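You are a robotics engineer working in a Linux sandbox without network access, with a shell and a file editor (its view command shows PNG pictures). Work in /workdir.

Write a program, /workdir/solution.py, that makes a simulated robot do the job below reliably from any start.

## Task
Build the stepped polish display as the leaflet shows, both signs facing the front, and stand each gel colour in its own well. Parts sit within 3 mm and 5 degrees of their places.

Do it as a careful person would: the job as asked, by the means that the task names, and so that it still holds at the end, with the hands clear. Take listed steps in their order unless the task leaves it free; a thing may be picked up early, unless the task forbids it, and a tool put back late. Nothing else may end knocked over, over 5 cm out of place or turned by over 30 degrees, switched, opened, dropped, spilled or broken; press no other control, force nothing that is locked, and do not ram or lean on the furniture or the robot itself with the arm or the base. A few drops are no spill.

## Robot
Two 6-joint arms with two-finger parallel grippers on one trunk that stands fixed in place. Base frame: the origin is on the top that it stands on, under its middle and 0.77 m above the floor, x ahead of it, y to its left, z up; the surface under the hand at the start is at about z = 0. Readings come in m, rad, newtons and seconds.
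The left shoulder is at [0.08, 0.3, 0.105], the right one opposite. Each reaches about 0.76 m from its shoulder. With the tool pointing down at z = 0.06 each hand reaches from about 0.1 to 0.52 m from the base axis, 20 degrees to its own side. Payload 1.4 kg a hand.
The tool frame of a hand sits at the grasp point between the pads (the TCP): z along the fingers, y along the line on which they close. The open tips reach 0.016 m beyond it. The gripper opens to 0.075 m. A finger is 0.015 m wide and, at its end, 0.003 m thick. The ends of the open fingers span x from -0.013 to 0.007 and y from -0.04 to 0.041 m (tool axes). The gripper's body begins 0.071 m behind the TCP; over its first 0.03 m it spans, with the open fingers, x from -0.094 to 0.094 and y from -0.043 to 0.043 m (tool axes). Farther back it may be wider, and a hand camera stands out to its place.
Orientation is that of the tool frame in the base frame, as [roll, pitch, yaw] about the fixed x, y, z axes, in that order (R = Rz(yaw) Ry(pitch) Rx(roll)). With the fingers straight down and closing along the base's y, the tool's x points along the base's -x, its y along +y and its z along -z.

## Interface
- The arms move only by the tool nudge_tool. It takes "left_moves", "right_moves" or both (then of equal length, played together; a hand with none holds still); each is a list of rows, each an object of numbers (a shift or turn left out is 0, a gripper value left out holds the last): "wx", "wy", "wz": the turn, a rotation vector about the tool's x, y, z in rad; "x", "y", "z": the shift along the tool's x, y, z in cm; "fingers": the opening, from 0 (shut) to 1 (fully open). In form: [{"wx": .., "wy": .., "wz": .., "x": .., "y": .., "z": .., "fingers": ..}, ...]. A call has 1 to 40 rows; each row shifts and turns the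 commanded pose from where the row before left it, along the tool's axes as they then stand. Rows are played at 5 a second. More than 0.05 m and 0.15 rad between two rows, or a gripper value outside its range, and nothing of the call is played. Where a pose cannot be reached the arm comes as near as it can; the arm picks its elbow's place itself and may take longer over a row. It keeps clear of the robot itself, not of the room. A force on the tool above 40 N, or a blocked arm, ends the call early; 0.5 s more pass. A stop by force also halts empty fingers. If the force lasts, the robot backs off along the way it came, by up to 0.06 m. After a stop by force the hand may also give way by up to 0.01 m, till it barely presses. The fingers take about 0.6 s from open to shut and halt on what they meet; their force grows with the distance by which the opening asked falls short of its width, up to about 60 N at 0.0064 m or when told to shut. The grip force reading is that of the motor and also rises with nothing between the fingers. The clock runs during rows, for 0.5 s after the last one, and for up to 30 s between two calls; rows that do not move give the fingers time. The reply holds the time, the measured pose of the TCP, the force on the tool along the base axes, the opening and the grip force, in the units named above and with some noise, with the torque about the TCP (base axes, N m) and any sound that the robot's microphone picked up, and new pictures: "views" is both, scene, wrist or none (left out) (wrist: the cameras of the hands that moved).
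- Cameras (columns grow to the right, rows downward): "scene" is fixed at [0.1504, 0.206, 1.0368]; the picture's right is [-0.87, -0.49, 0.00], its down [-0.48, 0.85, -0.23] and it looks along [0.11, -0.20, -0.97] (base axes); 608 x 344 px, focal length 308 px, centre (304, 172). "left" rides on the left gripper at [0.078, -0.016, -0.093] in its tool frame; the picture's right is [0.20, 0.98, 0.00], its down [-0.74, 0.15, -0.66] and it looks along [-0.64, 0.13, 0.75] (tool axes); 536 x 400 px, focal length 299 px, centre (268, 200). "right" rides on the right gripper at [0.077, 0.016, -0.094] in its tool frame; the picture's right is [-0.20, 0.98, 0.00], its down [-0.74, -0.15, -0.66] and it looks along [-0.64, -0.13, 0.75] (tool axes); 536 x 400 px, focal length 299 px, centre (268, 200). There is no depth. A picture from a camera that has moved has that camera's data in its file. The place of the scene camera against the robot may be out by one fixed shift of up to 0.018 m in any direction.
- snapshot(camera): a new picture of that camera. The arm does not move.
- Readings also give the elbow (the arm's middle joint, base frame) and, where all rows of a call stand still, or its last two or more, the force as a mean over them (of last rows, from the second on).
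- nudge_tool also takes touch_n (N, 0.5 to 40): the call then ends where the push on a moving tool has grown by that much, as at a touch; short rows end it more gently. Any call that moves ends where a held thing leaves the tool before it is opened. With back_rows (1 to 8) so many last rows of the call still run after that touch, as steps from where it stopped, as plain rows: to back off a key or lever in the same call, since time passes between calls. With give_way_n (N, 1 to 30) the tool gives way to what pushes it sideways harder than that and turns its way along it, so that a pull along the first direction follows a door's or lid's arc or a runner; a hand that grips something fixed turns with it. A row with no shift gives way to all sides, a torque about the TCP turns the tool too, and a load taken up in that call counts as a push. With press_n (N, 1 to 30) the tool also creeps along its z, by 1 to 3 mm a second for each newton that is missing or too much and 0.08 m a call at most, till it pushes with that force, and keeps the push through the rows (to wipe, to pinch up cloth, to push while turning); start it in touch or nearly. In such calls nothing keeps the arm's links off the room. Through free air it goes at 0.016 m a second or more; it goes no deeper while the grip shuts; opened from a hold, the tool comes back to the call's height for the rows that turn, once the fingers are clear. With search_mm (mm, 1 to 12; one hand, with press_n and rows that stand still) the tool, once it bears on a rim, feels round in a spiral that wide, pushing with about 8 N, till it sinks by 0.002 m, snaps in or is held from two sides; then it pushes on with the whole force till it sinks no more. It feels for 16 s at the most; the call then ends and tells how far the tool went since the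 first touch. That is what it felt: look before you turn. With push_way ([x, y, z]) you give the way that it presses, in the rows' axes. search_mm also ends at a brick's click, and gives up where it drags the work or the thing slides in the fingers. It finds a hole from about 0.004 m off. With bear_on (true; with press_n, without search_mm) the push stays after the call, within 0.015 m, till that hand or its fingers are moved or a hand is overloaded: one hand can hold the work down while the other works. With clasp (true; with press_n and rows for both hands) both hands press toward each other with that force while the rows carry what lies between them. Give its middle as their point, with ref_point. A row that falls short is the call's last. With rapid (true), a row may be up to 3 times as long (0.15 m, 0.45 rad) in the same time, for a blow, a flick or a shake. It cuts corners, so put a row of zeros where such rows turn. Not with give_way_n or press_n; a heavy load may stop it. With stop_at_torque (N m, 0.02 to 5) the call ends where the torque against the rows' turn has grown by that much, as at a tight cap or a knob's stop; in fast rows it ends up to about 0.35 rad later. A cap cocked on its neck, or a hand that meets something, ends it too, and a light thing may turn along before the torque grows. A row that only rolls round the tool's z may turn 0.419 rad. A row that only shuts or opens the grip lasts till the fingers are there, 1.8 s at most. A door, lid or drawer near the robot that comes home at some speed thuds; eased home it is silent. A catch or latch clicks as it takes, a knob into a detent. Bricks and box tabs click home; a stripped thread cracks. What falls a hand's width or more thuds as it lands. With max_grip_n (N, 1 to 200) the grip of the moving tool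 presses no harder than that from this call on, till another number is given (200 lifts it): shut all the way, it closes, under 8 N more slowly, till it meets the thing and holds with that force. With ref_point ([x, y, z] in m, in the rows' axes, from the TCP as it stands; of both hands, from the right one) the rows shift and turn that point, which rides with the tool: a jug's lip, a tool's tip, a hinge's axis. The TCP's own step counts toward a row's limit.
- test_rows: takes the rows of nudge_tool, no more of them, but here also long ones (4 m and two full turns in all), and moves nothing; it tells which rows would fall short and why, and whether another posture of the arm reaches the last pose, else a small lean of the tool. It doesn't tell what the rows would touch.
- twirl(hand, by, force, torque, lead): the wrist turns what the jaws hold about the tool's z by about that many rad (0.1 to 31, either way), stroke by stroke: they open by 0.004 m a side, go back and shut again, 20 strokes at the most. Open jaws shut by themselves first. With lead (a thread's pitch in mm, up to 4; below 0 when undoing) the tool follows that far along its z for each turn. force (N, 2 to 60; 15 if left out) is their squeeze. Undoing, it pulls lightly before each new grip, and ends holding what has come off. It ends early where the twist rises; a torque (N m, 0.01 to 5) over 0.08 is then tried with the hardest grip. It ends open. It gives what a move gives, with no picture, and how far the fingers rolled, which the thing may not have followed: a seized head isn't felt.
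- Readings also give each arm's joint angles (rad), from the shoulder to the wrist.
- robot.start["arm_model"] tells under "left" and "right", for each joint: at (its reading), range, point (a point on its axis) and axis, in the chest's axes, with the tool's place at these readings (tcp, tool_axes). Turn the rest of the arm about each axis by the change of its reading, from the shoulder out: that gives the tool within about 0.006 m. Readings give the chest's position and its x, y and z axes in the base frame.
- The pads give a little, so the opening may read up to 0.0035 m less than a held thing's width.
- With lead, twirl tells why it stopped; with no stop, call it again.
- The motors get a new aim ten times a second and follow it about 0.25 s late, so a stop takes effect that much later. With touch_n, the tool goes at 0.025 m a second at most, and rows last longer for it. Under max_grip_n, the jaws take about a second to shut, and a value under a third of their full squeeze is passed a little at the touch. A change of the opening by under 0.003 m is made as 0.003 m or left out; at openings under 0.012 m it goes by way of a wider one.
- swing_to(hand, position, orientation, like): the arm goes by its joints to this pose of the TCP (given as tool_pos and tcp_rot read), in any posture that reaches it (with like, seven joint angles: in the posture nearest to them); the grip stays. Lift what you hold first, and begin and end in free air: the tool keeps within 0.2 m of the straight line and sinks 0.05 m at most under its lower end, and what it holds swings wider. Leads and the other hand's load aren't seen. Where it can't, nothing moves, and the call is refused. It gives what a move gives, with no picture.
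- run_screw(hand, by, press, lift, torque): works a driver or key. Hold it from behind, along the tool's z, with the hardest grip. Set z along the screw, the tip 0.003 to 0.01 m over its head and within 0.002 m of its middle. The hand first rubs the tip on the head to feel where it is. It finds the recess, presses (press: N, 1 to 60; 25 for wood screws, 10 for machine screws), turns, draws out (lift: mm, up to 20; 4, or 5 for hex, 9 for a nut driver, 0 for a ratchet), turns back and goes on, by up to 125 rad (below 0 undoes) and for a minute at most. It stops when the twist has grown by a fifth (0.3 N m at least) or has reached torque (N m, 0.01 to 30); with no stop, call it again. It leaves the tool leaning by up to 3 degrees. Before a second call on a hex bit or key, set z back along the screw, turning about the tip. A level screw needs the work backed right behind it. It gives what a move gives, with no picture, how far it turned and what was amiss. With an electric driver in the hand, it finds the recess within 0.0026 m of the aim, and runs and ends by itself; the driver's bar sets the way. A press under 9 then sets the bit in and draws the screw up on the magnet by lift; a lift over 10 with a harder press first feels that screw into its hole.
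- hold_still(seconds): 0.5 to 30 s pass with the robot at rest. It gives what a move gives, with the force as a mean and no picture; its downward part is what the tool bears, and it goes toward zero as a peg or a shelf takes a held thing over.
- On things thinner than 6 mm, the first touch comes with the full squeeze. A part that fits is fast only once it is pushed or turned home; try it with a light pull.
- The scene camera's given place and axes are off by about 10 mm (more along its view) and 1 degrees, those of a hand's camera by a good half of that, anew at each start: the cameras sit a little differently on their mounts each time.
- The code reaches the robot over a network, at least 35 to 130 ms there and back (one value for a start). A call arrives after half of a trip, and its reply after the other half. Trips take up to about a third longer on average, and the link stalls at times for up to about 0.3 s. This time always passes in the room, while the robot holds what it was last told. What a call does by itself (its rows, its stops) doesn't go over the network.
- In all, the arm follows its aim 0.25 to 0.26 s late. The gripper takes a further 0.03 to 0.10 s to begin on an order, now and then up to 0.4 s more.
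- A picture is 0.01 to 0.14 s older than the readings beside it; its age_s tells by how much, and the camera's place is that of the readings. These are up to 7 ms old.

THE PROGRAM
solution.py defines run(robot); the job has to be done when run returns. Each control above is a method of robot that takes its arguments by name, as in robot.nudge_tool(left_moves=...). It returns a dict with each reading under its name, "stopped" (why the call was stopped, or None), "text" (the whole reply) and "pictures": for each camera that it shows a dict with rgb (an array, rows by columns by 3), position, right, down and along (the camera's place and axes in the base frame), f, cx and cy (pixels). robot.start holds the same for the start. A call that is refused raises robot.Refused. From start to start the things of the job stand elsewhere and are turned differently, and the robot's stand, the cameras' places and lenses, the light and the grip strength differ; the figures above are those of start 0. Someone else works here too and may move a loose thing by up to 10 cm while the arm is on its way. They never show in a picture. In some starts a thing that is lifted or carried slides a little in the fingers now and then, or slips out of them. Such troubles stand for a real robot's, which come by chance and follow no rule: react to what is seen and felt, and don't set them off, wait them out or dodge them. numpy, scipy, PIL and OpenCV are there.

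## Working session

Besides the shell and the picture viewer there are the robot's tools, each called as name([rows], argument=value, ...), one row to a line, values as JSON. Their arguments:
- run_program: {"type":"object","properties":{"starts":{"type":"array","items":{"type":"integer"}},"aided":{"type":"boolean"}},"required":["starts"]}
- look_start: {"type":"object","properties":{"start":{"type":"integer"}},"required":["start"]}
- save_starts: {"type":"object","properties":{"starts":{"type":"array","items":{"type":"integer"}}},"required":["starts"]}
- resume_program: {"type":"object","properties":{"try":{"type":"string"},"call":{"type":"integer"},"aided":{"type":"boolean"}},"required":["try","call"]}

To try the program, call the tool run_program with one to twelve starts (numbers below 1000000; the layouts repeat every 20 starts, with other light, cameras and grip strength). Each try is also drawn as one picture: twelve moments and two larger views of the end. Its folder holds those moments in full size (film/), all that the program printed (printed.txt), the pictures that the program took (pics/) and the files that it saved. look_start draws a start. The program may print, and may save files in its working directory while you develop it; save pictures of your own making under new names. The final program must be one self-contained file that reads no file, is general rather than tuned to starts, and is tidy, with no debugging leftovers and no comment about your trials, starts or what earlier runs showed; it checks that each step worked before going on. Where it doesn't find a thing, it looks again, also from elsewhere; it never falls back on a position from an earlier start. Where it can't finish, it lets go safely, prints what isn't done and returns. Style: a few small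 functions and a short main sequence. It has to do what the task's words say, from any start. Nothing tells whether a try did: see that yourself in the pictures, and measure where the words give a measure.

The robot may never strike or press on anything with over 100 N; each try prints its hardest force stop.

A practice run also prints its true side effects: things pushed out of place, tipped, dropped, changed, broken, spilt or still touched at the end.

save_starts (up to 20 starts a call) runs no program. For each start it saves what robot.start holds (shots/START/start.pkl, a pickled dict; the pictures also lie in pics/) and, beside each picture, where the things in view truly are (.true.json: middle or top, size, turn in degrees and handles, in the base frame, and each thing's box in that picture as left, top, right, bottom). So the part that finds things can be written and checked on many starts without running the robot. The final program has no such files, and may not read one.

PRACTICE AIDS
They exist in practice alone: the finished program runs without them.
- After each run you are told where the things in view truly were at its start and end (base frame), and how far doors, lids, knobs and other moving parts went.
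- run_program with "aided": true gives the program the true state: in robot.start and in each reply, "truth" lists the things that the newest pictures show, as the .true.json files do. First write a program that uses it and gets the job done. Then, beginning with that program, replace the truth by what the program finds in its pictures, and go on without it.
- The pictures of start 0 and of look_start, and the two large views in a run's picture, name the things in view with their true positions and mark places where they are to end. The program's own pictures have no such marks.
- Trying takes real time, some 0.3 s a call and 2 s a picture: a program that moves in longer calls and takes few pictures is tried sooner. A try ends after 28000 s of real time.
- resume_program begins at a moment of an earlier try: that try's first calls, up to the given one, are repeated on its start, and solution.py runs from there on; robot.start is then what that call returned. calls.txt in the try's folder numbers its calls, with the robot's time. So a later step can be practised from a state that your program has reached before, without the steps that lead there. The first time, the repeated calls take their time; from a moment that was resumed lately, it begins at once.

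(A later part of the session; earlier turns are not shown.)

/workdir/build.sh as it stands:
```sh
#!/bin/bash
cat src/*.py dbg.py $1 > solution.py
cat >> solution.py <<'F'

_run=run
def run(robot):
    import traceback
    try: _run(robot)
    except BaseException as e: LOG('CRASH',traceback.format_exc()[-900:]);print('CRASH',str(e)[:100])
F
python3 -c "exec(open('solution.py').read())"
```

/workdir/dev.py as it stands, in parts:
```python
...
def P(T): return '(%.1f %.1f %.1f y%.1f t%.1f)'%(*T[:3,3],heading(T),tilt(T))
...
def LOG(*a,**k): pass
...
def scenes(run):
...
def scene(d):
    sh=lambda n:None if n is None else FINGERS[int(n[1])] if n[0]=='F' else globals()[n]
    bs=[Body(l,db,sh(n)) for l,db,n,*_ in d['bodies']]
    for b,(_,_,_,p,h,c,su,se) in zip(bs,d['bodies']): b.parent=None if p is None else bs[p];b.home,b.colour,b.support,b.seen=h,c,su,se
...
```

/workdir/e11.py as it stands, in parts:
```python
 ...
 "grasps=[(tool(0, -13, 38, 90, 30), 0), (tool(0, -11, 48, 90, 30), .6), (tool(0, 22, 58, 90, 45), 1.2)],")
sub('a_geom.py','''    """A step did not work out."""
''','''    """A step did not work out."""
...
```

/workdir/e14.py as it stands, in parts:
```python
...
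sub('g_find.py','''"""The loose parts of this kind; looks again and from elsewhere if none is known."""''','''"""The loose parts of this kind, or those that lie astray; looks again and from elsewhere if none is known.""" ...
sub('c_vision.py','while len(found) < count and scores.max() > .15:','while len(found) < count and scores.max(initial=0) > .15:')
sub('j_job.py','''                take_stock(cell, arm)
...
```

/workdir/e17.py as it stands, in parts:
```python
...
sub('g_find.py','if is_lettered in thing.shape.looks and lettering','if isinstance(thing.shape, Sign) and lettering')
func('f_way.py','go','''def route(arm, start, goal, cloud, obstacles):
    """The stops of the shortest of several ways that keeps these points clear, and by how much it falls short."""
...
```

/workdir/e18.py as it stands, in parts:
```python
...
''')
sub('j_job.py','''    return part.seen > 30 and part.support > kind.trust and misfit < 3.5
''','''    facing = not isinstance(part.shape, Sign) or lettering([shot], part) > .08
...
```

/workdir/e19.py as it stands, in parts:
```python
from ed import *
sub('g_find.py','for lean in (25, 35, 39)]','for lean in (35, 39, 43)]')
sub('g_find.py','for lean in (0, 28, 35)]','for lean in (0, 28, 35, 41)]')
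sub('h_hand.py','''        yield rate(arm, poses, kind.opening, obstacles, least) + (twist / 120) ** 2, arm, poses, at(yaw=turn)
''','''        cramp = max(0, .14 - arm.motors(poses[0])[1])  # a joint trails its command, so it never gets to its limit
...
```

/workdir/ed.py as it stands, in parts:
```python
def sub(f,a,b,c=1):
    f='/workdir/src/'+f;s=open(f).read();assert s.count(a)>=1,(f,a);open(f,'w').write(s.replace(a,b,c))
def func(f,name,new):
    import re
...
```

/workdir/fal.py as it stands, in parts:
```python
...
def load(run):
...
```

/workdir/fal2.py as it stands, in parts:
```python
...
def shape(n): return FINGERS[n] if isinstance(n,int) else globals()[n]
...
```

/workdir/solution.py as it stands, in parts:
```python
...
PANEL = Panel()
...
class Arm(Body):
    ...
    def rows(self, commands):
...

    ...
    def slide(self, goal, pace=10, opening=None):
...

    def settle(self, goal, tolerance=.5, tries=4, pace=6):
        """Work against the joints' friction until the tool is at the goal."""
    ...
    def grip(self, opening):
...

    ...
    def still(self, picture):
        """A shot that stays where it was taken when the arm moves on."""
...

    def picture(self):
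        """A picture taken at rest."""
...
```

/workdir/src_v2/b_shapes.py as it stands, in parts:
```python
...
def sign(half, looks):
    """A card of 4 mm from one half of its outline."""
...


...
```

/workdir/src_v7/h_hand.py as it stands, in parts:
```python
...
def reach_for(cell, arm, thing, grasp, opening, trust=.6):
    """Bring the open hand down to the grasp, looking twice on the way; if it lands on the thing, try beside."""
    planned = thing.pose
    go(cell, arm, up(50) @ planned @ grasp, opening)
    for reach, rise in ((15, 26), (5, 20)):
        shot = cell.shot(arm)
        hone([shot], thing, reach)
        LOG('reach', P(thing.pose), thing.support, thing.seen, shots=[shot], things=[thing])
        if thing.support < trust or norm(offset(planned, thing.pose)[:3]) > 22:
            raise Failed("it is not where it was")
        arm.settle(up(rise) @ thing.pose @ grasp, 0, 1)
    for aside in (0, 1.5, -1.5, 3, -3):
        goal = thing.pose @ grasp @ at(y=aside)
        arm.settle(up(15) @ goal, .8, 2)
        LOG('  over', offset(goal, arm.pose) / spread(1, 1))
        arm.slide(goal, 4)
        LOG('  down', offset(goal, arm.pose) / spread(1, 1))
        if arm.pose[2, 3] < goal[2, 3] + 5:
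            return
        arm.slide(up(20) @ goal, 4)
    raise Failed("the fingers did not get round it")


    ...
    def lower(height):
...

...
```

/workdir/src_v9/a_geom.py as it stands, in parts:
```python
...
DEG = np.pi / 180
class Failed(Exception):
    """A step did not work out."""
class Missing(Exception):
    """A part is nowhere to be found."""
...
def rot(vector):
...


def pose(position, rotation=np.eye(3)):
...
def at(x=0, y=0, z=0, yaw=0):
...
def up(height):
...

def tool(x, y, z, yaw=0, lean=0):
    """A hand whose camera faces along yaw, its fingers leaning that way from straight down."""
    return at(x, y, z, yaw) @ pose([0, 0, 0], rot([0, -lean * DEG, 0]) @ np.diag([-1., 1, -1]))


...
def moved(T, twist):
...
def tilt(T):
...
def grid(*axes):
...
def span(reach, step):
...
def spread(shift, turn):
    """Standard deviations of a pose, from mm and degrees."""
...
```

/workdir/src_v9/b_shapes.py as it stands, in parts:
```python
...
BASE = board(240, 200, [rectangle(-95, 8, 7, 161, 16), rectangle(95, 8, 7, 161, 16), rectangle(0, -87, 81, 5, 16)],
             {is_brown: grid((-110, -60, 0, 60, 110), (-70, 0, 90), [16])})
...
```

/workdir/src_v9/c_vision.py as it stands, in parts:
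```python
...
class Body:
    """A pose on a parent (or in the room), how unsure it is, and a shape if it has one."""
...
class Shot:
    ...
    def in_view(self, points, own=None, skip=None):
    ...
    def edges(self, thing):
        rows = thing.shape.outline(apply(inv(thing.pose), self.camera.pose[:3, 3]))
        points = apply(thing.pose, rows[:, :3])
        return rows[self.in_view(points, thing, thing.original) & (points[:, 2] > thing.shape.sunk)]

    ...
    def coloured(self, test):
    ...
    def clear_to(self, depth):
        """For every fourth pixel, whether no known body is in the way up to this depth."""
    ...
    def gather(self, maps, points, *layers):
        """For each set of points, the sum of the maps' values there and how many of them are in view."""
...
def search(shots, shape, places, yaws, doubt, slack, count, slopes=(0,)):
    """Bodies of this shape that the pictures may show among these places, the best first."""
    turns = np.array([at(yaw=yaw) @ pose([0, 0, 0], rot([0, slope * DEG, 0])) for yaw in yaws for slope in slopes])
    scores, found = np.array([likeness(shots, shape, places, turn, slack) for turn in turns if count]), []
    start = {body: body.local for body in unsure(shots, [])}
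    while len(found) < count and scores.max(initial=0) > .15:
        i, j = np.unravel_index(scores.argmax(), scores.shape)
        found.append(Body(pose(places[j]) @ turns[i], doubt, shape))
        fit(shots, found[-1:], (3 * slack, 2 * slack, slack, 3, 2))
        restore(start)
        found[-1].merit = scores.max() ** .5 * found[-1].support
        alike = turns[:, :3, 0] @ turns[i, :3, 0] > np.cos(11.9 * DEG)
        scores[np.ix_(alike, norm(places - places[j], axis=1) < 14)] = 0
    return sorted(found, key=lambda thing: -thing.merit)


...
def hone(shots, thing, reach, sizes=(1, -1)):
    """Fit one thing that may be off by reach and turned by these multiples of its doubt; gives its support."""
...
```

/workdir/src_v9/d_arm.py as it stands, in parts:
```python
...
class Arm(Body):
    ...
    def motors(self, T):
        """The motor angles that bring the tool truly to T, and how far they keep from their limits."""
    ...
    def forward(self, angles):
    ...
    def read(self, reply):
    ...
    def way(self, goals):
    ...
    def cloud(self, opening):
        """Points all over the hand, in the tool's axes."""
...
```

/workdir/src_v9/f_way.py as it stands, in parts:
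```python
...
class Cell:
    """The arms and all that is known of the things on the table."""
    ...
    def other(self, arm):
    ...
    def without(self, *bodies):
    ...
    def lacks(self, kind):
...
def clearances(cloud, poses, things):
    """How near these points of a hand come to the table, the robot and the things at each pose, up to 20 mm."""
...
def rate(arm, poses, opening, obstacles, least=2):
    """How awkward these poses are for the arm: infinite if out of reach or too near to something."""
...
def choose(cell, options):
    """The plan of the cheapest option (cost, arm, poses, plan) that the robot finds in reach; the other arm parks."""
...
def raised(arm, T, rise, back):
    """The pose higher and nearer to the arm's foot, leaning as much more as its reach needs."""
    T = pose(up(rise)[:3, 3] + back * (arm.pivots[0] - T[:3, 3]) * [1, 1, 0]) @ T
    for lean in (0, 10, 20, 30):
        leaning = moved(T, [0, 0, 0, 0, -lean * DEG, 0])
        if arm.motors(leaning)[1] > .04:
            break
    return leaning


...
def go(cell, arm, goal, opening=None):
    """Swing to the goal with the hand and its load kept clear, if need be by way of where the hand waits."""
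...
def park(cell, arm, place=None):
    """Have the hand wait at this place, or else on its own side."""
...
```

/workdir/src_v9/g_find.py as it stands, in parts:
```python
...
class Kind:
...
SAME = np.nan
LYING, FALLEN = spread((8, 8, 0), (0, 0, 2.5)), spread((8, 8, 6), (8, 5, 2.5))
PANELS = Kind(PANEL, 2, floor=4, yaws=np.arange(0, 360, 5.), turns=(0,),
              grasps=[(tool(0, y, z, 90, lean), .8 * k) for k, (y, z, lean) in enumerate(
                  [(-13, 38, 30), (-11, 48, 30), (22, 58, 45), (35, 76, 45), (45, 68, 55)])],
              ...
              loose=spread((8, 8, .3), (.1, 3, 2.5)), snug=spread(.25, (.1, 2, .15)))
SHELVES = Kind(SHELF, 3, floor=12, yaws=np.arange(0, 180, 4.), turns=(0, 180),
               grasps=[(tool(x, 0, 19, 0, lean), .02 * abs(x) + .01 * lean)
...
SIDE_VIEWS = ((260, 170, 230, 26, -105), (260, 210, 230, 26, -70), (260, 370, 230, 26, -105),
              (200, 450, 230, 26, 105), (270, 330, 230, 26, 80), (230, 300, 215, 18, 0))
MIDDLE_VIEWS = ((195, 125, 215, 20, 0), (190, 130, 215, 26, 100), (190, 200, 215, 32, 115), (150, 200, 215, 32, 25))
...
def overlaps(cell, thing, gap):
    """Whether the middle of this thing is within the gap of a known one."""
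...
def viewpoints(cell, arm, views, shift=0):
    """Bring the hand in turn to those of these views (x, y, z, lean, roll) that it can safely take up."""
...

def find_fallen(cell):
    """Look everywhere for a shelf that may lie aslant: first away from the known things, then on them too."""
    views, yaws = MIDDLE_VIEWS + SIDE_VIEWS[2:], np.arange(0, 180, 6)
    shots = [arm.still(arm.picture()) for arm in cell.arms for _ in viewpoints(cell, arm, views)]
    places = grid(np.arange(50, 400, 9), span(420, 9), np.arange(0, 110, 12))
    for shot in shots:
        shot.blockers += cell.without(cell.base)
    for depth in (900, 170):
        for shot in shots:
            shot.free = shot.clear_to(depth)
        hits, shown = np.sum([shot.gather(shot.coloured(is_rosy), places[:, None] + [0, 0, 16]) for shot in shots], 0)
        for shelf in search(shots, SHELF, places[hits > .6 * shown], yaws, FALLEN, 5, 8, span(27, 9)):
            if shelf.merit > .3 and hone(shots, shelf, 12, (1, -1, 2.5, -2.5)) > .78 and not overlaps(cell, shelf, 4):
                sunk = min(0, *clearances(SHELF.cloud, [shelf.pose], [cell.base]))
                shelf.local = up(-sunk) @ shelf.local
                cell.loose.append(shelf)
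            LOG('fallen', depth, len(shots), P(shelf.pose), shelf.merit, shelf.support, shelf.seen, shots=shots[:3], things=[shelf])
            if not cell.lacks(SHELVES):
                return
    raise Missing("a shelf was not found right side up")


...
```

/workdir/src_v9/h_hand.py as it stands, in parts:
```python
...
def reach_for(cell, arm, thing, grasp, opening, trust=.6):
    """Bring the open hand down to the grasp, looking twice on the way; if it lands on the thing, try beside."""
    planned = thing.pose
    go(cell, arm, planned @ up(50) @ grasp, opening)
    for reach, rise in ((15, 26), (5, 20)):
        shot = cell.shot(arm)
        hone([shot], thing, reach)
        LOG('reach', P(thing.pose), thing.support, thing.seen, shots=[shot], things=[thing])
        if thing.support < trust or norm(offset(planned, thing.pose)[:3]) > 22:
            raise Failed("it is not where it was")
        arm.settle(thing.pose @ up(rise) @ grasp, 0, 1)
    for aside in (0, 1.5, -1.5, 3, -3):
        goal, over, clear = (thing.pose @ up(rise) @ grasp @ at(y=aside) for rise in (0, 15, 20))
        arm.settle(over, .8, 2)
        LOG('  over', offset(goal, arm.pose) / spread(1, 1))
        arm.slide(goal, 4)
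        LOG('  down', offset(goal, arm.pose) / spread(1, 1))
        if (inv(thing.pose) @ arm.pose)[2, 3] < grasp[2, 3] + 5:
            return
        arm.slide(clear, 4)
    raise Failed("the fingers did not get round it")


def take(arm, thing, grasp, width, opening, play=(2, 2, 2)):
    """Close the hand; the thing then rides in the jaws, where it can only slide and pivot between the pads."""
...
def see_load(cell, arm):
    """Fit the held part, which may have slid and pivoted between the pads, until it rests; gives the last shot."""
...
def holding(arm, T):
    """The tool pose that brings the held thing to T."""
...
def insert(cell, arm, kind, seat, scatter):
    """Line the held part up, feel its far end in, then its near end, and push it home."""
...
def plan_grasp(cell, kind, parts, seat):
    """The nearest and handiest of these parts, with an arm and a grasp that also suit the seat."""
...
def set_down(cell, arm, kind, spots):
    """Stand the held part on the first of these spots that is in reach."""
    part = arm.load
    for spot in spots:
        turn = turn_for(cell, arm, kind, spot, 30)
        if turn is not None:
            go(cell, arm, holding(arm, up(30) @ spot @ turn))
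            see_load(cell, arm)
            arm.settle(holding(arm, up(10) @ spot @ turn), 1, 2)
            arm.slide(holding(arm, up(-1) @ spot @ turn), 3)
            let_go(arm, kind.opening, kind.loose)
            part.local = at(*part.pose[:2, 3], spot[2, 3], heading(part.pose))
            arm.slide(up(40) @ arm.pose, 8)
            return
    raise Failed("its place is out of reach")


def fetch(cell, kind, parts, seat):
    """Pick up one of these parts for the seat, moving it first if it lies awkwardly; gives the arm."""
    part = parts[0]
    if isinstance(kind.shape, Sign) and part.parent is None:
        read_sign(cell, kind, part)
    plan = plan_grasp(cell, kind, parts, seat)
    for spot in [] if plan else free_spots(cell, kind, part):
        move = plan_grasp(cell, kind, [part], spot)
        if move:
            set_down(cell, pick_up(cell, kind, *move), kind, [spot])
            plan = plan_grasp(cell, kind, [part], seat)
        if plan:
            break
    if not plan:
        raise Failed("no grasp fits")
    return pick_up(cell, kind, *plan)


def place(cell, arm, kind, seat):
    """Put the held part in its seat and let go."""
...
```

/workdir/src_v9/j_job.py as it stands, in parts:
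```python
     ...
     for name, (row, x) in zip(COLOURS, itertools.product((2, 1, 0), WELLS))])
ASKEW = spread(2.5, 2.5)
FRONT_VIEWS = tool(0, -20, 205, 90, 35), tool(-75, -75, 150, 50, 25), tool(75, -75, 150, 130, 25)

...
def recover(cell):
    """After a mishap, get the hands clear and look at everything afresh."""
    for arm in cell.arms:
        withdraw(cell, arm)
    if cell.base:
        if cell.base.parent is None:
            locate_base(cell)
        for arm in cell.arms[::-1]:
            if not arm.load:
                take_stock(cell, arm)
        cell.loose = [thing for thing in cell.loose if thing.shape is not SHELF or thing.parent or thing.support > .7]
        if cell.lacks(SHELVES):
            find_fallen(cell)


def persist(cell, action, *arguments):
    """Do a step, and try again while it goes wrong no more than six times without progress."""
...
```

```bash
cd /workdir; cat > e21.py <<'EOF'
from ed import *
sub('a_geom.py','''def tool(x, y, z, yaw=0, lean=0):
    """A hand whose camera faces along yaw, its fingers leaning that way from straight down."""
    return at(x, y, z, yaw) @ pose([0, 0, 0], rot([0, -lean * DEG, 0]) @ np.diag([-1., 1, -1]))
''','''def pitched(angle):
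    return pose([0, 0, 0], rot([0, angle * DEG, 0]))


def hovering(T, height):
    """The pose raised along the most upright of its own axes."""
    k = abs(T[2, :3]).argmax()
    return pose(height * np.sign(T[2, k]) * T[:3, k]) @ T


def tool(x, y, z, yaw=0, lean=0):
    """A hand whose camera faces along yaw, its fingers leaning that way from straight down."""
    return at(x, y, z, yaw) @ pitched(180 - lean)
''')
sub('c_vision.py',"at(yaw=yaw) @ pose([0, 0, 0], rot([0, slope * DEG, 0])) for","at(yaw=yaw) @ pitched(slope) for")
sub('c_vision.py','''        return rows[self.in_view(points, thing, thing.original) & (points[:, 2] > thing.shape.sunk)]''',
'''        bare = (points[:, 2] > thing.shape.sunk) | (tilt(thing.pose) > 45)
        return rows[self.in_view(points, thing, thing.original) & bare]''')
sub('f_way.py',"leaning = moved(T, [0, 0, 0, 0, -lean * DEG, 0])","leaning = T @ pitched(-lean)")
sub('g_find.py','''SHELVES = Kind(''','''POSTS = dataclasses.replace(  # a panel that lies flat is pinched across its post
    PANELS, width=21.5, opening=34,
    grasps=[(pitched(-90 * face) @ tool(105 * face, 69, 12, yaw, lean), .05 * lean)
            for face in (1, -1) for yaw in (0, 180) for lean in (3, 18)])
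SHELVES = Kind(''')
func('g_find.py','find_fallen','''
def find_fallen(cell, kind, test, top, slopes):
    """Look everywhere for a part that has come down aslant: first away from the known things, then on them too."""
    views, yaws = MIDDLE_VIEWS + SIDE_VIEWS[2:], kind.yaws[0] + np.arange(0, 360 / len(kind.turns), 6)
    shots = [arm.still(arm.picture()) for arm in cell.arms for _ in viewpoints(cell, arm, views)]
    places = grid(np.arange(50, 400, 9), span(420, 9), np.arange(0, 110, 12) if kind is SHELVES else (3, 11, 19, 31))
    for shot in shots:
        shot.blockers += cell.without(cell.base)
    for depth in (900, 170):
        for shot in shots:
            shot.free = shot.clear_to(depth)
        hits, shown = np.sum([shot.gather(shot.coloured(test), places[:, None] + [0, 0, top]) for shot in shots], 0)
        for part in search(shots, kind.shape, places[hits > .6 * shown], yaws, FALLEN, 5, 8, slopes):
            if part.merit > .3 and hone(shots, part, 12, (1, -1, 2.5, -2.5)) > .78 and not overlaps(cell, part, 4):
                sunk = min(0, *clearances(kind.shape.cloud, [part.pose], [cell.base]))
                part.local = up(-sunk) @ part.local
                cell.loose.append(part)
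            LOG('fallen', depth, len(shots), P(part.pose), part.merit, part.support, part.seen, shots=shots[:3], things=[part])
            if not cell.lacks(kind):
                return
    raise Missing("a part that fell was not found in a pose to take it from")
''')
sub('g_find.py',"kind.yaws[0] + np.arange(0, 360 /","np.arange(0, 360 /")
sub('h_hand.py',"go(cell, arm, planned @ up(50) @ grasp, opening)","go(cell, arm, hovering(planned, 50) @ grasp, opening)")
sub('h_hand.py',"arm.settle(thing.pose @ up(rise) @ grasp, 0, 1)","arm.settle(hovering(thing.pose, rise) @ grasp, 0, 1)")
sub('h_hand.py',"(thing.pose @ up(rise) @ grasp @ at(y=aside) for","(hovering(thing.pose, rise) @ grasp @ at(y=aside) for")
sub('h_hand.py',"if (inv(thing.pose) @ arm.pose)[2, 3] < grasp[2, 3] + 5:","if arm.pose[2, 3] < goal[2, 3] + 5:")
sub('h_hand.py','''def fetch(cell''','''def meeting(cell, arm, panel, pinch):
    """The cost and the pose at which this hand best holds out a panel, pinched like this, for the other one."""
    obstacles, options = cell.without(panel), [(np.inf, None)]
    for x, y, z, yaw, slope in grid((220, 270), (0, -80), (110, 150), range(0, 360, 20), (22, 42)):
        T = at(x, y * arm.side, z, yaw) @ pitched(-slope * np.sign(pinch[0, 3]))
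        cost = rate(arm, [T @ pinch], POSTS.opening, obstacles)
        if cost < np.inf and min(clearances(PANEL.cloud, [T], obstacles)) > 15:
            poses = [T @ up(rise) @ PANELS.grasps[0][0] for rise in (50, 0)]
            options.append((cost + rate(cell.other(arm), poses, PANELS.opening, obstacles) + z / 500, T))
    return min(options, key=lambda option: option[0])


def plan_pinch(cell, panel):
    """An arm and a grasp for a panel that lies flat."""
    options = []
    for arm, (pinch, cost) in itertools.product(cell.arms, POSTS.grasps):
        poses = [hovering(panel.pose, rise) @ pinch for rise in (50, 25, 7)]
        cost += rate(arm, poses, POSTS.opening, cell.without(panel))
        if cost < np.inf:
            options.append((cost + meeting(cell, arm, panel, pinch)[0], arm, poses, (arm, panel, np.eye(4), pinch)))
    return choose(cell, options)


def pass_on(cell, giver, seat):
    """Hold a pinched panel up for the other hand, which takes it by its faces; gives that hand."""
    taker, panel, grasp = cell.other(giver), giver.load, PANELS.grasps[0][0]
    cost, T = meeting(cell, giver, panel, inv(panel.pose) @ giver.pose)
    LOG('meeting', cost, T if T is None else P(T))
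    if cost == np.inf:
        raise Failed("the hands cannot meet")
    park(cell, taker)
    go(cell, giver, holding(giver, T))
    see_load(cell, giver)
    giver.settle(holding(giver, T), 2, 2)
    panel.doubt = ASKEW
    reach_for(cell, taker, panel, grasp, PANELS.opening)
    take(taker, panel, grasp, PANELS.width, PANELS.opening)
    taker.grasped = (seat @ up(10) @ grasp, *taker.grasped[1:])
    giver.load = None
    giver.grip(POSTS.opening)
    giver.slide(giver.pose @ up(-40), 6)
    park(cell, giver)
    see_load(cell, taker)
    return taker


def fetch(cell''')
sub('h_hand.py','''    plan = plan_grasp(cell, kind, parts, seat)
    for spot''','''    if kind is PANELS and tilt(part.pose) > 45:
        kind, plan = POSTS, plan_pinch(cell, part)
    else:
        plan = plan_grasp(cell, kind, parts, seat)
    for spot''')
sub('j_job.py','''    part = arm.load
    place(cell''','''    if kind is PANELS and arm.width > 2 * kind.width:
        arm = pass_on(cell, arm, seat())
    part = arm.load
    place(cell''')
sub('j_job.py','''        if cell.lacks(SHELVES):
            find_fallen(cell)
''','''        if cell.lacks(SHELVES):
            find_fallen(cell, SHELVES, is_rosy, 16, span(27, 9))
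        if cell.lacks(PANELS):
            find_fallen(cell, PANELS, is_white, 3, (-99, -90, -81, 81, 90, 99))
''')
sub('j_job.py',"ASKEW = spread(2.5, 2.5)\n","")
sub('g_find.py',"spread((8, 8, 6), (8, 5, 2.5))\n","spread((8, 8, 6), (8, 5, 2.5))\nASKEW = spread(2.5, 2.5)\n")
EOF
python3 e21.py; python3 - <<'EOF'
import os;os.chdir('/workdir')
import sys;sys.path.insert(0,'.')
from dev import *
print(tool(1,2,3,40,25));print(at(1,2,3,40)@pose([0,0,0],rot([0,-25*DEG,0])@np.diag([-1.,1,-1])))
print([ (g[:3,3],g[:3,2]) for g,c in POSTS.grasps][:3])
EOF
ls *.py | tr '\n' ' '; cat ex*drop* 2>/dev/null | head -50; sed -n '/^def run/,$p' runs/047_start3/solution.py | tail -60
```

```text
[[-0.69 -0.64  0.32  1.  ]
 [-0.58  0.77  0.27  2.  ]
 [-0.42  0.   -0.91  3.  ]
 [ 0.    0.    0.    1.  ]]
[[-0.69 -0.64  0.32  1.  ]
 [-0.58  0.77  0.27  2.  ]
 [-0.42  0.   -0.91  3.  ]
 [ 0.    0.    0.    1.  ]]
[(array([-12.,  69., 105.]), array([1.  , 0.  , 0.05])), (array([-12.,  69., 105.]), array([0.95, 0.  , 0.31])), (array([-12.,  69., 105.]), array([ 1.  ,  0.  , -0.05]))]
b1.py cal18.py dbg.py dev.py e1.py e10.py e11.py e12.py e13.py e14.py e15.py e16.py e17.py e18.py e19.py e2.py e20.py e21.py e3.py e4.py e5.py e6.py e7.py e8.py e9.py ed.py empty.py ex1.py ex10.py ex11.py ex12.py ex13.py ex14.py ex15.py ex16.py ex17.py ex18.py ex19.py ex2.py ex20.py ex21.py ex3.py ex4.py ex5.py ex6.py ex7.py ex8.py ex9.py exlib.py f1.py f2.py fal.py fal2.py fal3.py fal4.py fit0.py h1.py h2.py h3.py h4.py h5.py hd.py hd2.py hp.py hs.py ja.py jb.py jc.py kin.py m1.py m2.py m3.py m4.py meas.py mo.py mont.py obs.py p1.py p2.py pd.py pg.py pk.py pl.py q1.py q2.py rd.py rd2.py s1.py s2.py s3.py s4.py s5.py s6.py slips.py solution.py st.py t1.py t10.py t11.py t12.py t13.py t2.py t3.py t4.py t5.py t6.py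 t7.py t7b.py t8.py t9.py t_ho.py t_loc.py views.py w1.py w2.py w3.py w4.py w5.py w6.py w7.py z1.py z2.py         _n[0]+=1;tag='#%d'%_n[0]
        _dump(_n[0],a,shots[0],things)
        cv2.imwrite('o%03d.jpg'%_n[0],np.hstack([_overlay(s,things) for s in shots])[...,::-1],[cv2.IMWRITE_JPEG_QUALITY,92])
    with open('log.txt','a') as f: print(tag,*[round(x,2) if isinstance(x,float) else x for x in a],file=f)
def truths(robot_start_no):
    d={(t['name'],tuple(t['centre'])):t for f in glob.glob(f'/workdir/shots/{robot_start_no%20}/pics/*.true.json') for t in json.load(open(f))['things']}
    return [(t['name'],at(1000*t['centre'][0],1000*t['centre'][1],1000*t['foot_top_z'][0],t['yaw'])) for t in d.values()]
def which(base):
    return min(range(20),key=lambda s:norm(offset(dict(truths(s))['display base'],base)/spread(1,1)))
PECKS=[];CHOSE={}
def NAME(t): return t.colour or [n for n in ('PANEL','SHELF','HEADER','PRICE','BOTTLE','BASE') if globals()[n] is t.shape][0]

def _sname(shape):
    for n in ('PANEL','SHELF','HEADER','PRICE','BOTTLE','BASE','WRIST','CAMERA'):
        if globals()[n] is shape: return n
    return 'F%d'%FINGERS.index(shape)
def _dump(k,a,shot,things):
    bodies=list(dict.fromkeys(b for t in [shot.camera,*shot.blockers,*things] for b in t.chain()))
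    ix=lambda b:None if b is None else bodies.index(b)
    d=dict(k=k,text=str(a[0]),sum=int(shot.rgb.sum()),f=shot.focal,c=shot.centre+.5,cam=ix(shot.camera),blockers=[ix(b) for b in shot.blockers],things=[ix(b) for b in things],
        bodies=[(b.local,b.doubt,b.shape and _sname(b.shape),ix(b.parent),b.home,b.colour,b.support,b.seen) for b in bodies])
    with open('scenes.pkl','ab') as f: pickle.dump(d,f)

def _hues(m,names):
    i,j=linear_sum_assignment(m);c=m[i,j].sum();out=[]
    for a,b in zip(i,j):
        n=m.copy();n[a,b]=1e3;p,q=linear_sum_assignment(n)
        out.append('%s %.2f/%.2f%s'%(names[b],m[a,b],min(n[p,q].sum()-c,9),'' if m[a].argmin()==b else '!'+names[m[a].argmin()]))
    return ' '.join(out)

import random
_go=go;_dropped=set();_rng=random.Random()
def go(cell,arm,goal,opening=None):
    k=len(cell.built)
    if arm.load and arm.load.shape is SHELF and k not in _dropped:
        _dropped.add(k)
        play=arm.play
        def cut(path,opening=None):
            n=max(2,int(len(path)*_rng.uniform(.4,.98)))
            arm.play=play
            rows=arm.rows(path[:n]);rows[-2]['fingers']=.68
            arm.read(arm.robot.nudge_tool(**{arm.name+'_moves':rows[:40]}));arm.command=path[:n][:40][-1]
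            LOG('DROP',P(arm.load.pose))
            arm.grip(55);arm.play([up(30)@arm.command]*1);arm.grip(0)
            raise Failed('dropped')
        arm.play=cut
    return _go(cell,arm,goal,opening)
_recover=recover
def recover(cell):
    _recover(cell)
    t=cell.left.robot.snapshot(camera='scene').get('truth')
    t=t['things'] if isinstance(t,dict) else t
    LOG('TRUTH',[(x['centre'],x['yaw'],x.get('foot_top_z')) for x in t or [] if 'shelf' in x['name']])
LEAFLET=LEAFLET[:2]

_run=run
def run(robot):
    import traceback
    try: _run(robot)
    except BaseException as e: LOG('CRASH',traceback.format_exc()[-900:]);print('CRASH',str(e)[:100])
```

```bash
cd /workdir; cat > ex22.py <<'EOF'

import random
_go=go;_dropped=set();_rng=random.Random()
def go(cell,arm,goal,opening=None):
    k=len(cell.built)
    if arm.load and arm.load.shape is PANEL and k not in _dropped and arm.width<10 and arm.load.parent:
        _dropped.add(k)
        play=arm.play
        def cut(path,opening=None):
            y0=cell.base.pose[1,3]
            ok=[i for i,T in enumerate(path) if abs(T[1,3]-y0)<115 and i<40] or [len(path)-1]
            n=_rng.choice(ok)+1
            arm.play=play
            rows=arm.rows(path[:n]);rows[-3]['fingers']=.5
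            arm.read(arm.robot.nudge_tool(**{arm.name+'_moves':rows[:40]}));arm.command=path[:n][:40][-1]
            LOG('DROP',P(arm.load.pose))
            arm.grip(55);arm.play([up(30)@arm.command]*1);arm.play([up(30)@arm.command]*1);arm.grip(0)
            raise Failed('dropped')
        arm.play=cut
    return _go(cell,arm,goal,opening)
_recover=recover
def recover(cell):
    try: _recover(cell)
    finally:
        t=cell.left.robot.snapshot(camera='scene').get('truth')
        t=t['things'] if isinstance(t,dict) else t
        LOG('TRUTH',[(x['centre'],x['yaw'],x.get('foot_top_z')) for x in t or [] if 'panel' in x['name']])
LEAFLET=LEAFLET[:1]
EOF
./build.sh ex22.py
```

```text
(no output)
```

run_program(starts=[14,1,3], aided=true)

```text
start 14: the program ran to its end; ended at 1468 s after 683 calls; force stops 0; side effects: none; picture: runs/053_start14/film.png
truly, at the start (base frame, m): display base middle [0.269, 0.032, 0.008], turned 82.0 degrees; header sign middle [0.273, -0.48, 0.029], turned -178.0 degrees; price sign middle [0.382, 0.336, 0.022], turned -91.0 degrees; bottle shelf middle [0.177, 0.343, 0.02], turned -90.0 degrees; bottle shelf middle [0.25, 0.338, 0.02], turned -92.0 degrees; bottle shelf middle [0.323, 0.334, 0.02], turned -91.0 degrees; side panel middle [0.279, -0.43, 0.087], turned -88.0 degrees; side panel middle [0.278, -0.38, 0.087], turned -88.0 degrees; pink gel polish middle [0.312, -0.221, 0.04], turned -93.0 degrees; red gel polish middle [0.193, -0.273, 0.04], turned -93.0 degrees; orange gel polish middle [0.372, -0.165, 0.04], turned -93.0 degrees; yellow gel polish middle [0.246, -0.231, 0.04], turned 170.0 degrees; green gel polish middle [0.367, -0.281, 0.04], turned -93.0 degrees; teal gel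 polish middle [0.198, -0.157, 0.04], turned -93.0 degrees; blue gel polish middle [0.251, -0.276, 0.04], turned -93.0 degrees; purple gel polish middle [0.37, -0.223, 0.04], turned -93.0 degrees
truly, at the end (base frame, m): display base middle [0.253, 0.03, 0.008], turned -90.0 degrees; header sign middle [0.273, -0.48, 0.029], turned -178.0 degrees; price sign middle [0.382, 0.336, 0.022], turned -91.0 degrees; bottle shelf middle [0.177, 0.343, 0.02], turned -90.0 degrees; bottle shelf middle [0.25, 0.338, 0.02], turned -92.0 degrees; bottle shelf middle [0.323, 0.334, 0.02], turned -91.0 degrees; side panel middle [0.279, -0.43, 0.087], turned -88.0 degrees; side panel middle [0.388, 0.098, 0.018], turned -20.0 degrees; pink gel polish middle [0.312, -0.221, 0.04], turned -93.0 degrees; red gel polish middle [0.193, -0.273, 0.04], turned -93.0 degrees; orange gel polish middle [0.372, -0.165, 0.04], turned -93.0 degrees; yellow gel polish middle [0.246, -0.231, 0.04], turned 170.0 degrees; green gel polish middle [0.367, -0.281, 0.04], turned -93.0 degrees; teal gel polish middle [0.198, -0.157, 0.04], turned -93.0 degrees; blue gel polish middle [0.251, -0.276, 0.04], turned -93.0 degrees; purple gel polish middle [0.37, -0.223, 0.04], turned -93.0 degrees
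Stopped, because no grasp fits. Not done: left side panel, right side panel

start 1: the program ran to its end; ended at 527 s after 273 calls; force stops 0; side effects: none; picture: runs/053_start1/film.png
truly, at the start (base frame, m): display base middle [0.22, -0.035, 0.008], turned 84.0 degrees; header sign middle [0.239, -0.575, 0.029], turned -165.0 degrees; price sign middle [0.38, 0.257, 0.022], turned -89.0 degrees; bottle shelf middle [0.175, 0.255, 0.02], turned -88.0 degrees; bottle shelf middle [0.248, 0.253, 0.02], turned -90.0 degrees; bottle shelf middle [0.321, 0.252, 0.02], turned -88.0 degrees; side panel middle [0.233, -0.524, 0.087], turned -75.0 degrees; side panel middle [0.22, -0.476, 0.087], turned -75.0 degrees; pink gel polish middle [0.307, -0.307, 0.04], turned -88.0 degrees; red gel polish middle [0.193, -0.37, 0.04], turned -88.0 degrees; orange gel polish middle [0.363, -0.247, 0.04], turned -88.0 degrees; yellow gel polish middle [0.249, -0.31, 0.04], turned -88.0 degrees; green gel polish middle [0.36, -0.375, 0.04], turned -15.0 degrees; teal gel polish middle [0.189, -0.254, 0.04], turned -88.0 degrees; blue gel polish middle [0.251, -0.368, 0.04], turned -88.0 degrees; purple gel polish middle [0.365, -0.305, 0.04], turned -88.0 degrees
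truly, at the end (base frame, m): display base middle [0.253, -0.041, 0.008], turned -90.0 degrees; header sign middle [0.238, -0.574, 0.029], turned -165.0 degrees; price sign middle [0.38, 0.257, 0.022], turned -89.0 degrees; bottle shelf middle [0.175, 0.255, 0.02], turned -88.0 degrees; bottle shelf middle [0.248, 0.253, 0.02], turned -90.0 degrees; bottle shelf middle [0.321, 0.252, 0.02], turned -88.0 degrees; side panel middle [0.233, -0.524, 0.087], turned -75.0 degrees; side panel middle [0.344, 0.009, 0.021], turned 0.0 degrees; pink gel polish middle [0.307, -0.307, 0.04], turned -88.0 degrees; red gel polish middle [0.193, -0.37, 0.04], turned -88.0 degrees; orange gel polish middle [0.363, -0.247, 0.04], turned -88.0 degrees; yellow gel polish middle [0.249, -0.31, 0.04], turned -88.0 degrees; green gel polish middle [0.36, -0.375, 0.04], turned -15.0 degrees; teal gel polish middle [0.189, -0.254, 0.04], turned -88.0 degrees; blue gel polish middle [0.251, -0.368, 0.04], turned -88.0 degrees; purple gel polish middle [0.365, -0.305, 0.04], turned -88.0 degrees
Stopped, because the left arm did not get there: row 1 (row 1: the arm would meet the other arm; short by 0.003 m and 0.0 rad). Not done: left side panel, right side panel

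start 3: the program ran to its end; ended at 429 s after 221 calls; force stops 0; side effects: none; picture: runs/053_start3/film.png
truly, at the start (base frame, m): display base middle [0.302, -0.006, 0.008], turned -4.0 degrees; header sign middle [0.308, -0.518, 0.029], turned -173.0 degrees; price sign middle [0.43, 0.25, 0.022], turned -89.0 degrees; bottle shelf middle [0.225, 0.25, 0.02], turned -88.0 degrees; bottle shelf middle [0.298, 0.248, 0.02], turned -90.0 degrees; bottle shelf middle [0.371, 0.246, 0.02], turned -89.0 degrees; side panel middle [0.31, -0.468, 0.087], turned -83.0 degrees; side panel middle [0.304, -0.418, 0.087], turned -83.0 degrees; pink gel polish middle [0.354, -0.264, 0.04], turned -90.0 degrees; red gel polish middle [0.238, -0.322, 0.04], turned -90.0 degrees; orange gel polish middle [0.412, -0.206, 0.04], turned -90.0 degrees; yellow gel polish middle [0.296, -0.264, 0.04], turned -90.0 degrees; green gel polish middle [0.412, -0.322, 0.04], turned -90.0 degrees; teal gel polish middle [0.238, -0.206, 0.04], turned -90.0 degrees; blue gel polish middle [0.296, -0.322, 0.04], turned -90.0 degrees; purple gel polish middle [0.412, -0.264, 0.04], turned -90.0 degrees
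truly, at the end (base frame, m): display base middle [0.253, -0.023, 0.008], turned -90.0 degrees; header sign middle [0.308, -0.518, 0.029], turned -173.0 degrees; price sign middle [0.43, 0.25, 0.022], turned -89.0 degrees; bottle shelf middle [0.225, 0.25, 0.02], turned -88.0 degrees; bottle shelf middle [0.298, 0.248, 0.02], turned -90.0 degrees; bottle shelf middle [0.371, 0.246, 0.02], turned -89.0 degrees; side panel middle [0.31, -0.468, 0.087], turned -83.0 degrees; side panel middle [0.263, -0.082, 0.019], turned -81.0 degrees; pink gel polish middle [0.354, -0.264, 0.04], turned -90.0 degrees; red gel polish middle [0.238, -0.322, 0.04], turned -90.0 degrees; orange gel polish middle [0.412, -0.206, 0.04], turned -90.0 degrees; yellow gel polish middle [0.296, -0.264, 0.04], turned -90.0 degrees; green gel polish middle [0.412, -0.322, 0.04], turned -90.0 degrees; teal gel polish middle [0.238, -0.206, 0.04], turned -90.0 degrees; blue gel polish middle [0.296, -0.322, 0.04], turned -90.0 degrees; purple gel polish middle [0.412, -0.264, 0.04], turned -90.0 degrees
Stopped, because a part that fell was not found in a pose to take it from. Not done: left side panel, right side panel
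```

```bash
cd /workdir; for s in 14 1 3; do echo "--- $s"; grep -A200 DROP runs/053_start$s/log.txt | grep -vE '^   (PANEL|SHELF|HEADER|PRICE|[a-z]+ \()|hues|found|locate' | cut -c1-230 | head -48; done
```

```text
--- 14
 DROP (324.2 44.9 89.1 y-91.2 t4.8)
 FAILED complete dropped
#18 fallen 900 16 (360.1 21.6 17.8 y-20.2 t90.0) 0.69 0.91 3599
 TRUTH [([0.279, -0.43, 0.087], -88.0, [0.004, 0.169]), ([0.388, 0.098, 0.018], -20.0, [0.0, 0.035])]
 ===== left side panel
 FAILED complete no grasp fits
#29 fallen 900 16 (359.9 21.2 17.9 y-20.0 t90.1) 0.68 0.89 3609
 TRUTH [([0.279, -0.43, 0.087], -88.0, [0.004, 0.169]), ([0.388, 0.098, 0.018], -20.0, [0.0, 0.035])]
 ===== left side panel
 FAILED complete no grasp fits
#40 fallen 900 16 (360.2 21.7 17.8 y-20.3 t90.0) 0.7 0.92 3609
 TRUTH [([0.279, -0.43, 0.087], -88.0, [0.004, 0.169]), ([0.388, 0.098, 0.018], -20.0, [0.0, 0.035])]
 ===== left side panel
 FAILED complete no grasp fits
#51 fallen 900 16 (360.1 21.8 17.8 y-20.4 t90.0) 0.7 0.91 3591
 TRUTH [([0.279, -0.43, 0.087], -88.0, [0.004, 0.169]), ([0.388, 0.098, 0.018], -20.0, [0.0, 0.035])]
 ===== left side panel
 FAILED complete no grasp fits
#62 fallen 900 16 (360.1 21.9 17.7 y-20.4 t90.0) 0.7 0.91 3554
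 TRUTH [([0.279, -0.43, 0.087], -88.0, [0.004, 0.169]), ([0.388, 0.098, 0.018], -20.0, [0.0, 0.035])]
 ===== left side panel
 FAILED complete no grasp fits
#73 fallen 900 16 (360.2 21.5 17.8 y-20.2 t90.0) 0.7 0.91 3598
 TRUTH [([0.279, -0.43, 0.087], -88.0, [0.004, 0.169]), ([0.388, 0.098, 0.018], -20.0, [0.0, 0.035])]
 ===== left side panel
 FAILED complete no grasp fits
--- 1
 DROP (306.4 -19.5 100.7 y-88.8 t6.5)
 TROUBLE right row 1 (row 1: joint 4 at its end (1 is at the shoulder); short by 0.005 m and 0.0 rad) (305.7 -41.6 190.6 y-178.2 t159.4) (306.7 -40.1 194.7 y-178.0 t159.5)
 FAILED complete the right arm did not get there: row 1 (row 1: joint 4 at its end (1 is at the shoulder); short by 0.005 m and 0.0 rad)
 TRUTH [([0.233, -0.524, 0.087], -75.0, [0.004, 0.169]), ([0.344, 0.009, 0.021], 0.0, [0.0, 0.042])]
 ===== left side panel
 meeting -5.78 (220.0 0.0 110.0 y-60.0 t22.0)
#19 held 0.13 351 [ 0.2   0.02 -0.4   0.03 -0.9   0.03]
 go left (221.6 372.2 205.9 y179.7 t157.8) (191.9 22.6 190.2 y-138.0 t143.7) inf
    via (-5, inf)
 FAILED complete no free way for the left hand
 TRUTH [([0.233, -0.524, 0.087], -75.0, [0.004, 0.169]), ([0.344, 0.009, 0.021], 0.0, [0.0, 0.042])]
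 ===== left side panel
 meeting -5.78 (220.0 0.0 110.0 y-60.0 t22.0)
#29 held 0.16 356 [ 0.26 -0.    0.27 -0.    0.05  0.  ]
 go left (222.2 372.5 206.7 y179.6 t157.8) (191.4 21.6 191.8 y-137.5 t143.5) inf
    via (-5, inf)
 FAILED complete no free way for the left hand
 TRUTH [([0.233, -0.524, 0.087], -75.0, [0.004, 0.169]), ([0.344, 0.009, 0.021], 0.0, [0.0, 0.042])]
 ===== left side panel
 meeting -5.78 (220.0 0.0 110.0 y-60.0 t22.0)
#39 held 0.16 351 [-0.2  -0.   -0.1  -0.01  0.17  0.  ]
 go left (222.4 371.7 207.9 y179.6 t157.8) (192.5 20.8 191.8 y-137.7 t143.3) inf
    via (-5, inf)
 FAILED complete no free way for the left hand
 TRUTH [([0.233, -0.524, 0.087], -75.0, [0.004, 0.169]), ([0.344, 0.009, 0.021], 0.0, [0.0, 0.042])]
 ===== left side panel
 meeting -5.78 (220.0 0.0 110.0 y-60.0 t22.0)
#49 held 0.18 352 [ 0.35  0.   -0.36  0.   -0.81 -0.  ]
 go left (222.6 372.1 207.9 y179.3 t157.8) (193.8 22.1 189.8 y-138.3 t143.9) 6.28
    via (-5, 5.812744765010777)
 TROUBLE left row 11 (row 11: the arm would meet the other arm; short by 0.016 m and 0.035 rad) (262.5 178.2 186.6 y-156.8 t159.6) (202.9 34.7 184.3 y-138.7 t146.9)
 FAILED complete the left arm did not get there: row 11 (row 11: the arm would meet the other arm; short by 0.016 m and 0.035 rad)
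 TROUBLE left row 1 (row 1: the arm would meet the other arm; short by 0.003 m and 0.0 rad) (262.8 179.1 187.0 y-156.9 t159.6) (262.9 178.6 206.5 y-156.8 t159.6)
 TRUTH [([0.233, -0.524, 0.087], -75.0, [0.004, 0.169]), ([0.344, 0.009, 0.021], 0.0, [0.0, 0.042])]
 FAILED complete the left arm did not get there: row 1 (row 1: the arm would meet the other arm; short by 0.003 m and 0.0 rad)
 TROUBLE left row 1 (row 1: the arm would meet the other arm; short by 0.003 m and 0.0 rad) (263.2 179.7 187.3 y-156.8 t159.6) (263.4 179.3 207.1 y-156.8 t159.6)
 TRUTH [([0.233, -0.524, 0.087], -75.0, [0.004, 0.169]), ([0.344, 0.009, 0.021], 0.0, [0.0, 0.042])]
 FAILED complete the left arm did not get there: row 1 (row 1: the arm would meet the other arm; short by 0.003 m and 0.0 rad)
 TROUBLE left row 1 (row 1: the arm would meet the other arm; short by 0.004 m and 0.0 rad) (263.1 179.5 187.3 y-156.9 t159.6) (263.5 179.6 207.4 y-156.9 t159.6)
--- 3
 DROP (337.3 -91.2 118.4 y-88.8 t9.9)
 FAILED complete dropped
#18 fallen 900 16 (267.3 -164.2 16.9 y140.9 t90.0) 0.73 0.92 3633
#19 fallen 900 16 (267.3 -164.2 17.0 y156.0 t90.0) 0.66 0.93 3646
#20 fallen 900 16 (267.2 -164.2 17.0 y164.8 t90.0) 0.61 0.93 3647
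#21 fallen 900 16 (267.4 -164.6 17.0 y163.0 t90.0) 0.58 0.91 3628
#22 fallen 900 16 (267.4 -164.2 17.0 y168.5 t90.0) 0.36 0.92 3619
#23 fallen 900 16 (267.3 -164.3 17.1 y163.0 t90.0) 0.33 0.92 3610
#24 fallen 900 16 (267.4 -164.3 17.1 y158.3 t90.1) 0.33 0.92 3635
#25 fallen 900 16 (252.1 -165.1 16.0 y-127.0 t87.2) 0.26 0.37 3624
#26 fallen 170 16 (267.4 -164.2 17.0 y167.8 t90.0) 0.73 0.92 3642
#27 fallen 170 16 (267.4 -164.2 17.0 y169.7 t90.0) 0.7 0.93 3644
#28 fallen 170 16 (267.4 -164.2 17.0 y168.6 t90.0) 0.66 0.92 3629
#29 fallen 170 16 (267.4 -164.2 17.0 y169.6 t90.0) 0.63 0.93 3643
#30 fallen 170 16 (267.3 -164.2 17.0 y168.9 t90.0) 0.39 0.92 3617
#31 fallen 170 16 (365.5 180.4 -5.2 y-88.5 t90.3) 0.33 0.64 1968
#32 fallen 170 16 (361.8 358.0 13.6 y-93.8 t102.1) 0.29 0.41 1322
#33 fallen 170 16 (357.6 214.8 10.1 y-155.0 t85.6) 0.26 0.36 1649
 TRUTH [([0.31, -0.468, 0.087], -83.0, [0.004, 0.169]), ([0.263, -0.082, 0.019], -81.0, [0.016, 0.022])]
```

```bash
cd /workdir; cat > ex23.py <<'EOF'

def run(robot):
    cell=Cell(robot)
    for a in cell.arms: park(cell,a)
    giver,taker=cell.right,cell.left
    face=-1
    for yaw_h,s in ((-100,22),(-120,42),(-80,22)):
      T=at(240,0,110,yaw_h)@pitched(face*s)
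      for zp,lean in ((105,3),(105,18),(105,33),(140,3),(140,18),(140,33),(80,18)):
        pinch=pitched(-90*face)@tool(zp*face,69,12,180,lean)
        out=[]
        for y,z,l2 in ((-13,38,30),(-13,38,45),(-34,25,30),(-50,22,30),(-57,26,15)):
            g=tool(0,y,z,90,l2)
            if giver.motors(T@pinch)[1]<.03 or taker.motors(T@g)[1]<.03 or taker.motors(T@up(50)@g)[1]<.03: out.append('ik');continue
            a=giver.way([T@pinch])[2::3]+[giver.forward(giver.motors(T@pinch)[0])[0]]
            b=taker.way([T@up(50)@g])[2::3]+[taker.forward(taker.motors(T@up(r)@g)[0])[0] for r in (50,25,0)]
            ra,rb=giver.rows(a),taker.rows(b);zero=dict(x=0.)
            t=robot.test_rows(right_moves=ra+[zero]*len(rb),left_moves=[zero]*len(ra)+rb)['text']
            out.append('ok' if 'every row' in t.lower() else '[%d:%s]'%(len(ra)+len(rb),t[:170]))
        LOG(yaw_h,s,zp,lean,out)
EOF
./build.sh ex23.py
cat > t_ho2.py <<'EOF'
from fal import *
cell,g=load('053_start14');sc=scenes('053_start14')
shot,(panel,)=scene(sc[18])
cell.base=Body(at(253,30,0,-90),LYING,BASE)
print(panel.pose)
for arm,(pinch,c) in itertools.product(cell.arms,POSTS.grasps):
    poses=[hovering(panel.pose,r)@pinch for r in (50,25,7)]
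    print(arm.name,P(poses[-1]),np.array([arm.motors(T)[1] for T in poses]),np.array(list(clearances(arm.cloud(34),poses,[cell.base]))))
EOF
OMP_NUM_THREADS=1 python3 t_ho2.py
```

```text
[[  0.17   0.92   0.35 360.11]
 [ -0.06  -0.34   0.94  21.61]
 [  0.98  -0.18  -0.    17.82]
 [  0.     0.     0.     1.  ]]
left (459.4 96.7 0.1 y-109.9 t11.0) [-1.12 -1.08 -1.04] [-159.45 -184.03 -201.72]
left (459.4 96.7 0.1 y-107.0 t20.8) [-1.11 -1.06 -0.95] [-174.01 -198.58 -216.27]
left (459.4 96.7 0.1 y69.0 t11.0) [-1.05 -1.01 -0.93] [-159.33 -183.9  -201.59]
left (459.4 96.7 0.1 y66.1 t20.8) [-1.08 -1.04 -0.99] [-173.97 -198.54 -216.23]
left (463.6 95.1 23.7 y70.1 t169.0) [-1.   -0.2  -0.06] [20.   20.    4.04]
left (463.6 95.1 23.7 y73.0 t159.2) [-1.   -0.12 -0.  ] [20.  20.   3.4]
left (463.6 95.1 23.7 y-111.0 t169.0) [-1.   -0.11 -0.  ] [20.   20.    4.04]
left (463.6 95.1 23.7 y-113.9 t159.2) [-1.   -0.25 -0.1 ] [20.  20.   3.4]
right (459.4 96.7 0.1 y-109.9 t11.0) [-1 -1 -1] [-159.45 -184.03 -201.72]
right (459.4 96.7 0.1 y-107.0 t20.8) [-1 -1 -1] [-174.01 -198.58 -216.27]
right (459.4 96.7 0.1 y69.0 t11.0) [-1 -1 -1] [-159.33 -183.9  -201.59]
right (459.4 96.7 0.1 y66.1 t20.8) [-1 -1 -1] [-173.97 -198.54 -216.23]
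right (463.6 95.1 23.7 y70.1 t169.0) [-1 -1 -1] [20.   20.    4.04]
right (463.6 95.1 23.7 y73.0 t159.2) [-1 -1 -1] [20.  20.   3.4]
right (463.6 95.1 23.7 y-111.0 t169.0) [-1 -1 -1] [20.   20.    4.04]
right (463.6 95.1 23.7 y-113.9 t159.2) [-1 -1 -1] [20.  20.   3.4]
```

run_program(starts=[14], aided=true)

```text
start 14: the program ran to its end; ended at 19 s after 87 calls; force stops 0; side effects: none; picture: runs/054_start14/film.png
truly, at the start (base frame, m): display base middle [0.269, 0.032, 0.008], turned 82.0 degrees; header sign middle [0.273, -0.48, 0.029], turned -178.0 degrees; price sign middle [0.382, 0.336, 0.022], turned -91.0 degrees; bottle shelf middle [0.177, 0.343, 0.02], turned -90.0 degrees; bottle shelf middle [0.25, 0.338, 0.02], turned -92.0 degrees; bottle shelf middle [0.323, 0.334, 0.02], turned -91.0 degrees; side panel middle [0.279, -0.43, 0.087], turned -88.0 degrees; side panel middle [0.278, -0.38, 0.087], turned -88.0 degrees; pink gel polish middle [0.312, -0.221, 0.04], turned -93.0 degrees; red gel polish middle [0.193, -0.273, 0.04], turned -93.0 degrees; orange gel polish middle [0.372, -0.165, 0.04], turned -93.0 degrees; yellow gel polish middle [0.246, -0.231, 0.04], turned 170.0 degrees; green gel polish middle [0.367, -0.281, 0.04], turned -93.0 degrees; teal gel polish middle [0.198, -0.157, 0.04], turned -93.0 degrees; blue gel polish middle [0.251, -0.276, 0.04], turned -93.0 degrees; purple gel polish middle [0.37, -0.223, 0.04], turned -93.0 degrees
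truly, at the end (base frame, m): display base middle [0.269, 0.032, 0.008], turned 82.0 degrees; header sign middle [0.273, -0.48, 0.029], turned -178.0 degrees; price sign middle [0.382, 0.336, 0.022], turned -91.0 degrees; bottle shelf middle [0.177, 0.343, 0.02], turned -90.0 degrees; bottle shelf middle [0.25, 0.338, 0.02], turned -92.0 degrees; bottle shelf middle [0.323, 0.334, 0.02], turned -91.0 degrees; side panel middle [0.279, -0.43, 0.087], turned -88.0 degrees; side panel middle [0.278, -0.38, 0.087], turned -88.0 degrees; pink gel polish middle [0.312, -0.221, 0.04], turned -93.0 degrees; red gel polish middle [0.193, -0.273, 0.04], turned -93.0 degrees; orange gel polish middle [0.372, -0.165, 0.04], turned -93.0 degrees; yellow gel polish middle [0.246, -0.231, 0.04], turned 170.0 degrees; green gel polish middle [0.367, -0.281, 0.04], turned -93.0 degrees; teal gel polish middle [0.198, -0.157, 0.04], turned -93.0 degrees; blue gel polish middle [0.251, -0.276, 0.04], turned -93.0 degrees; purple gel polish middle [0.37, -0.223, 0.04], turned -93.0 degrees
```

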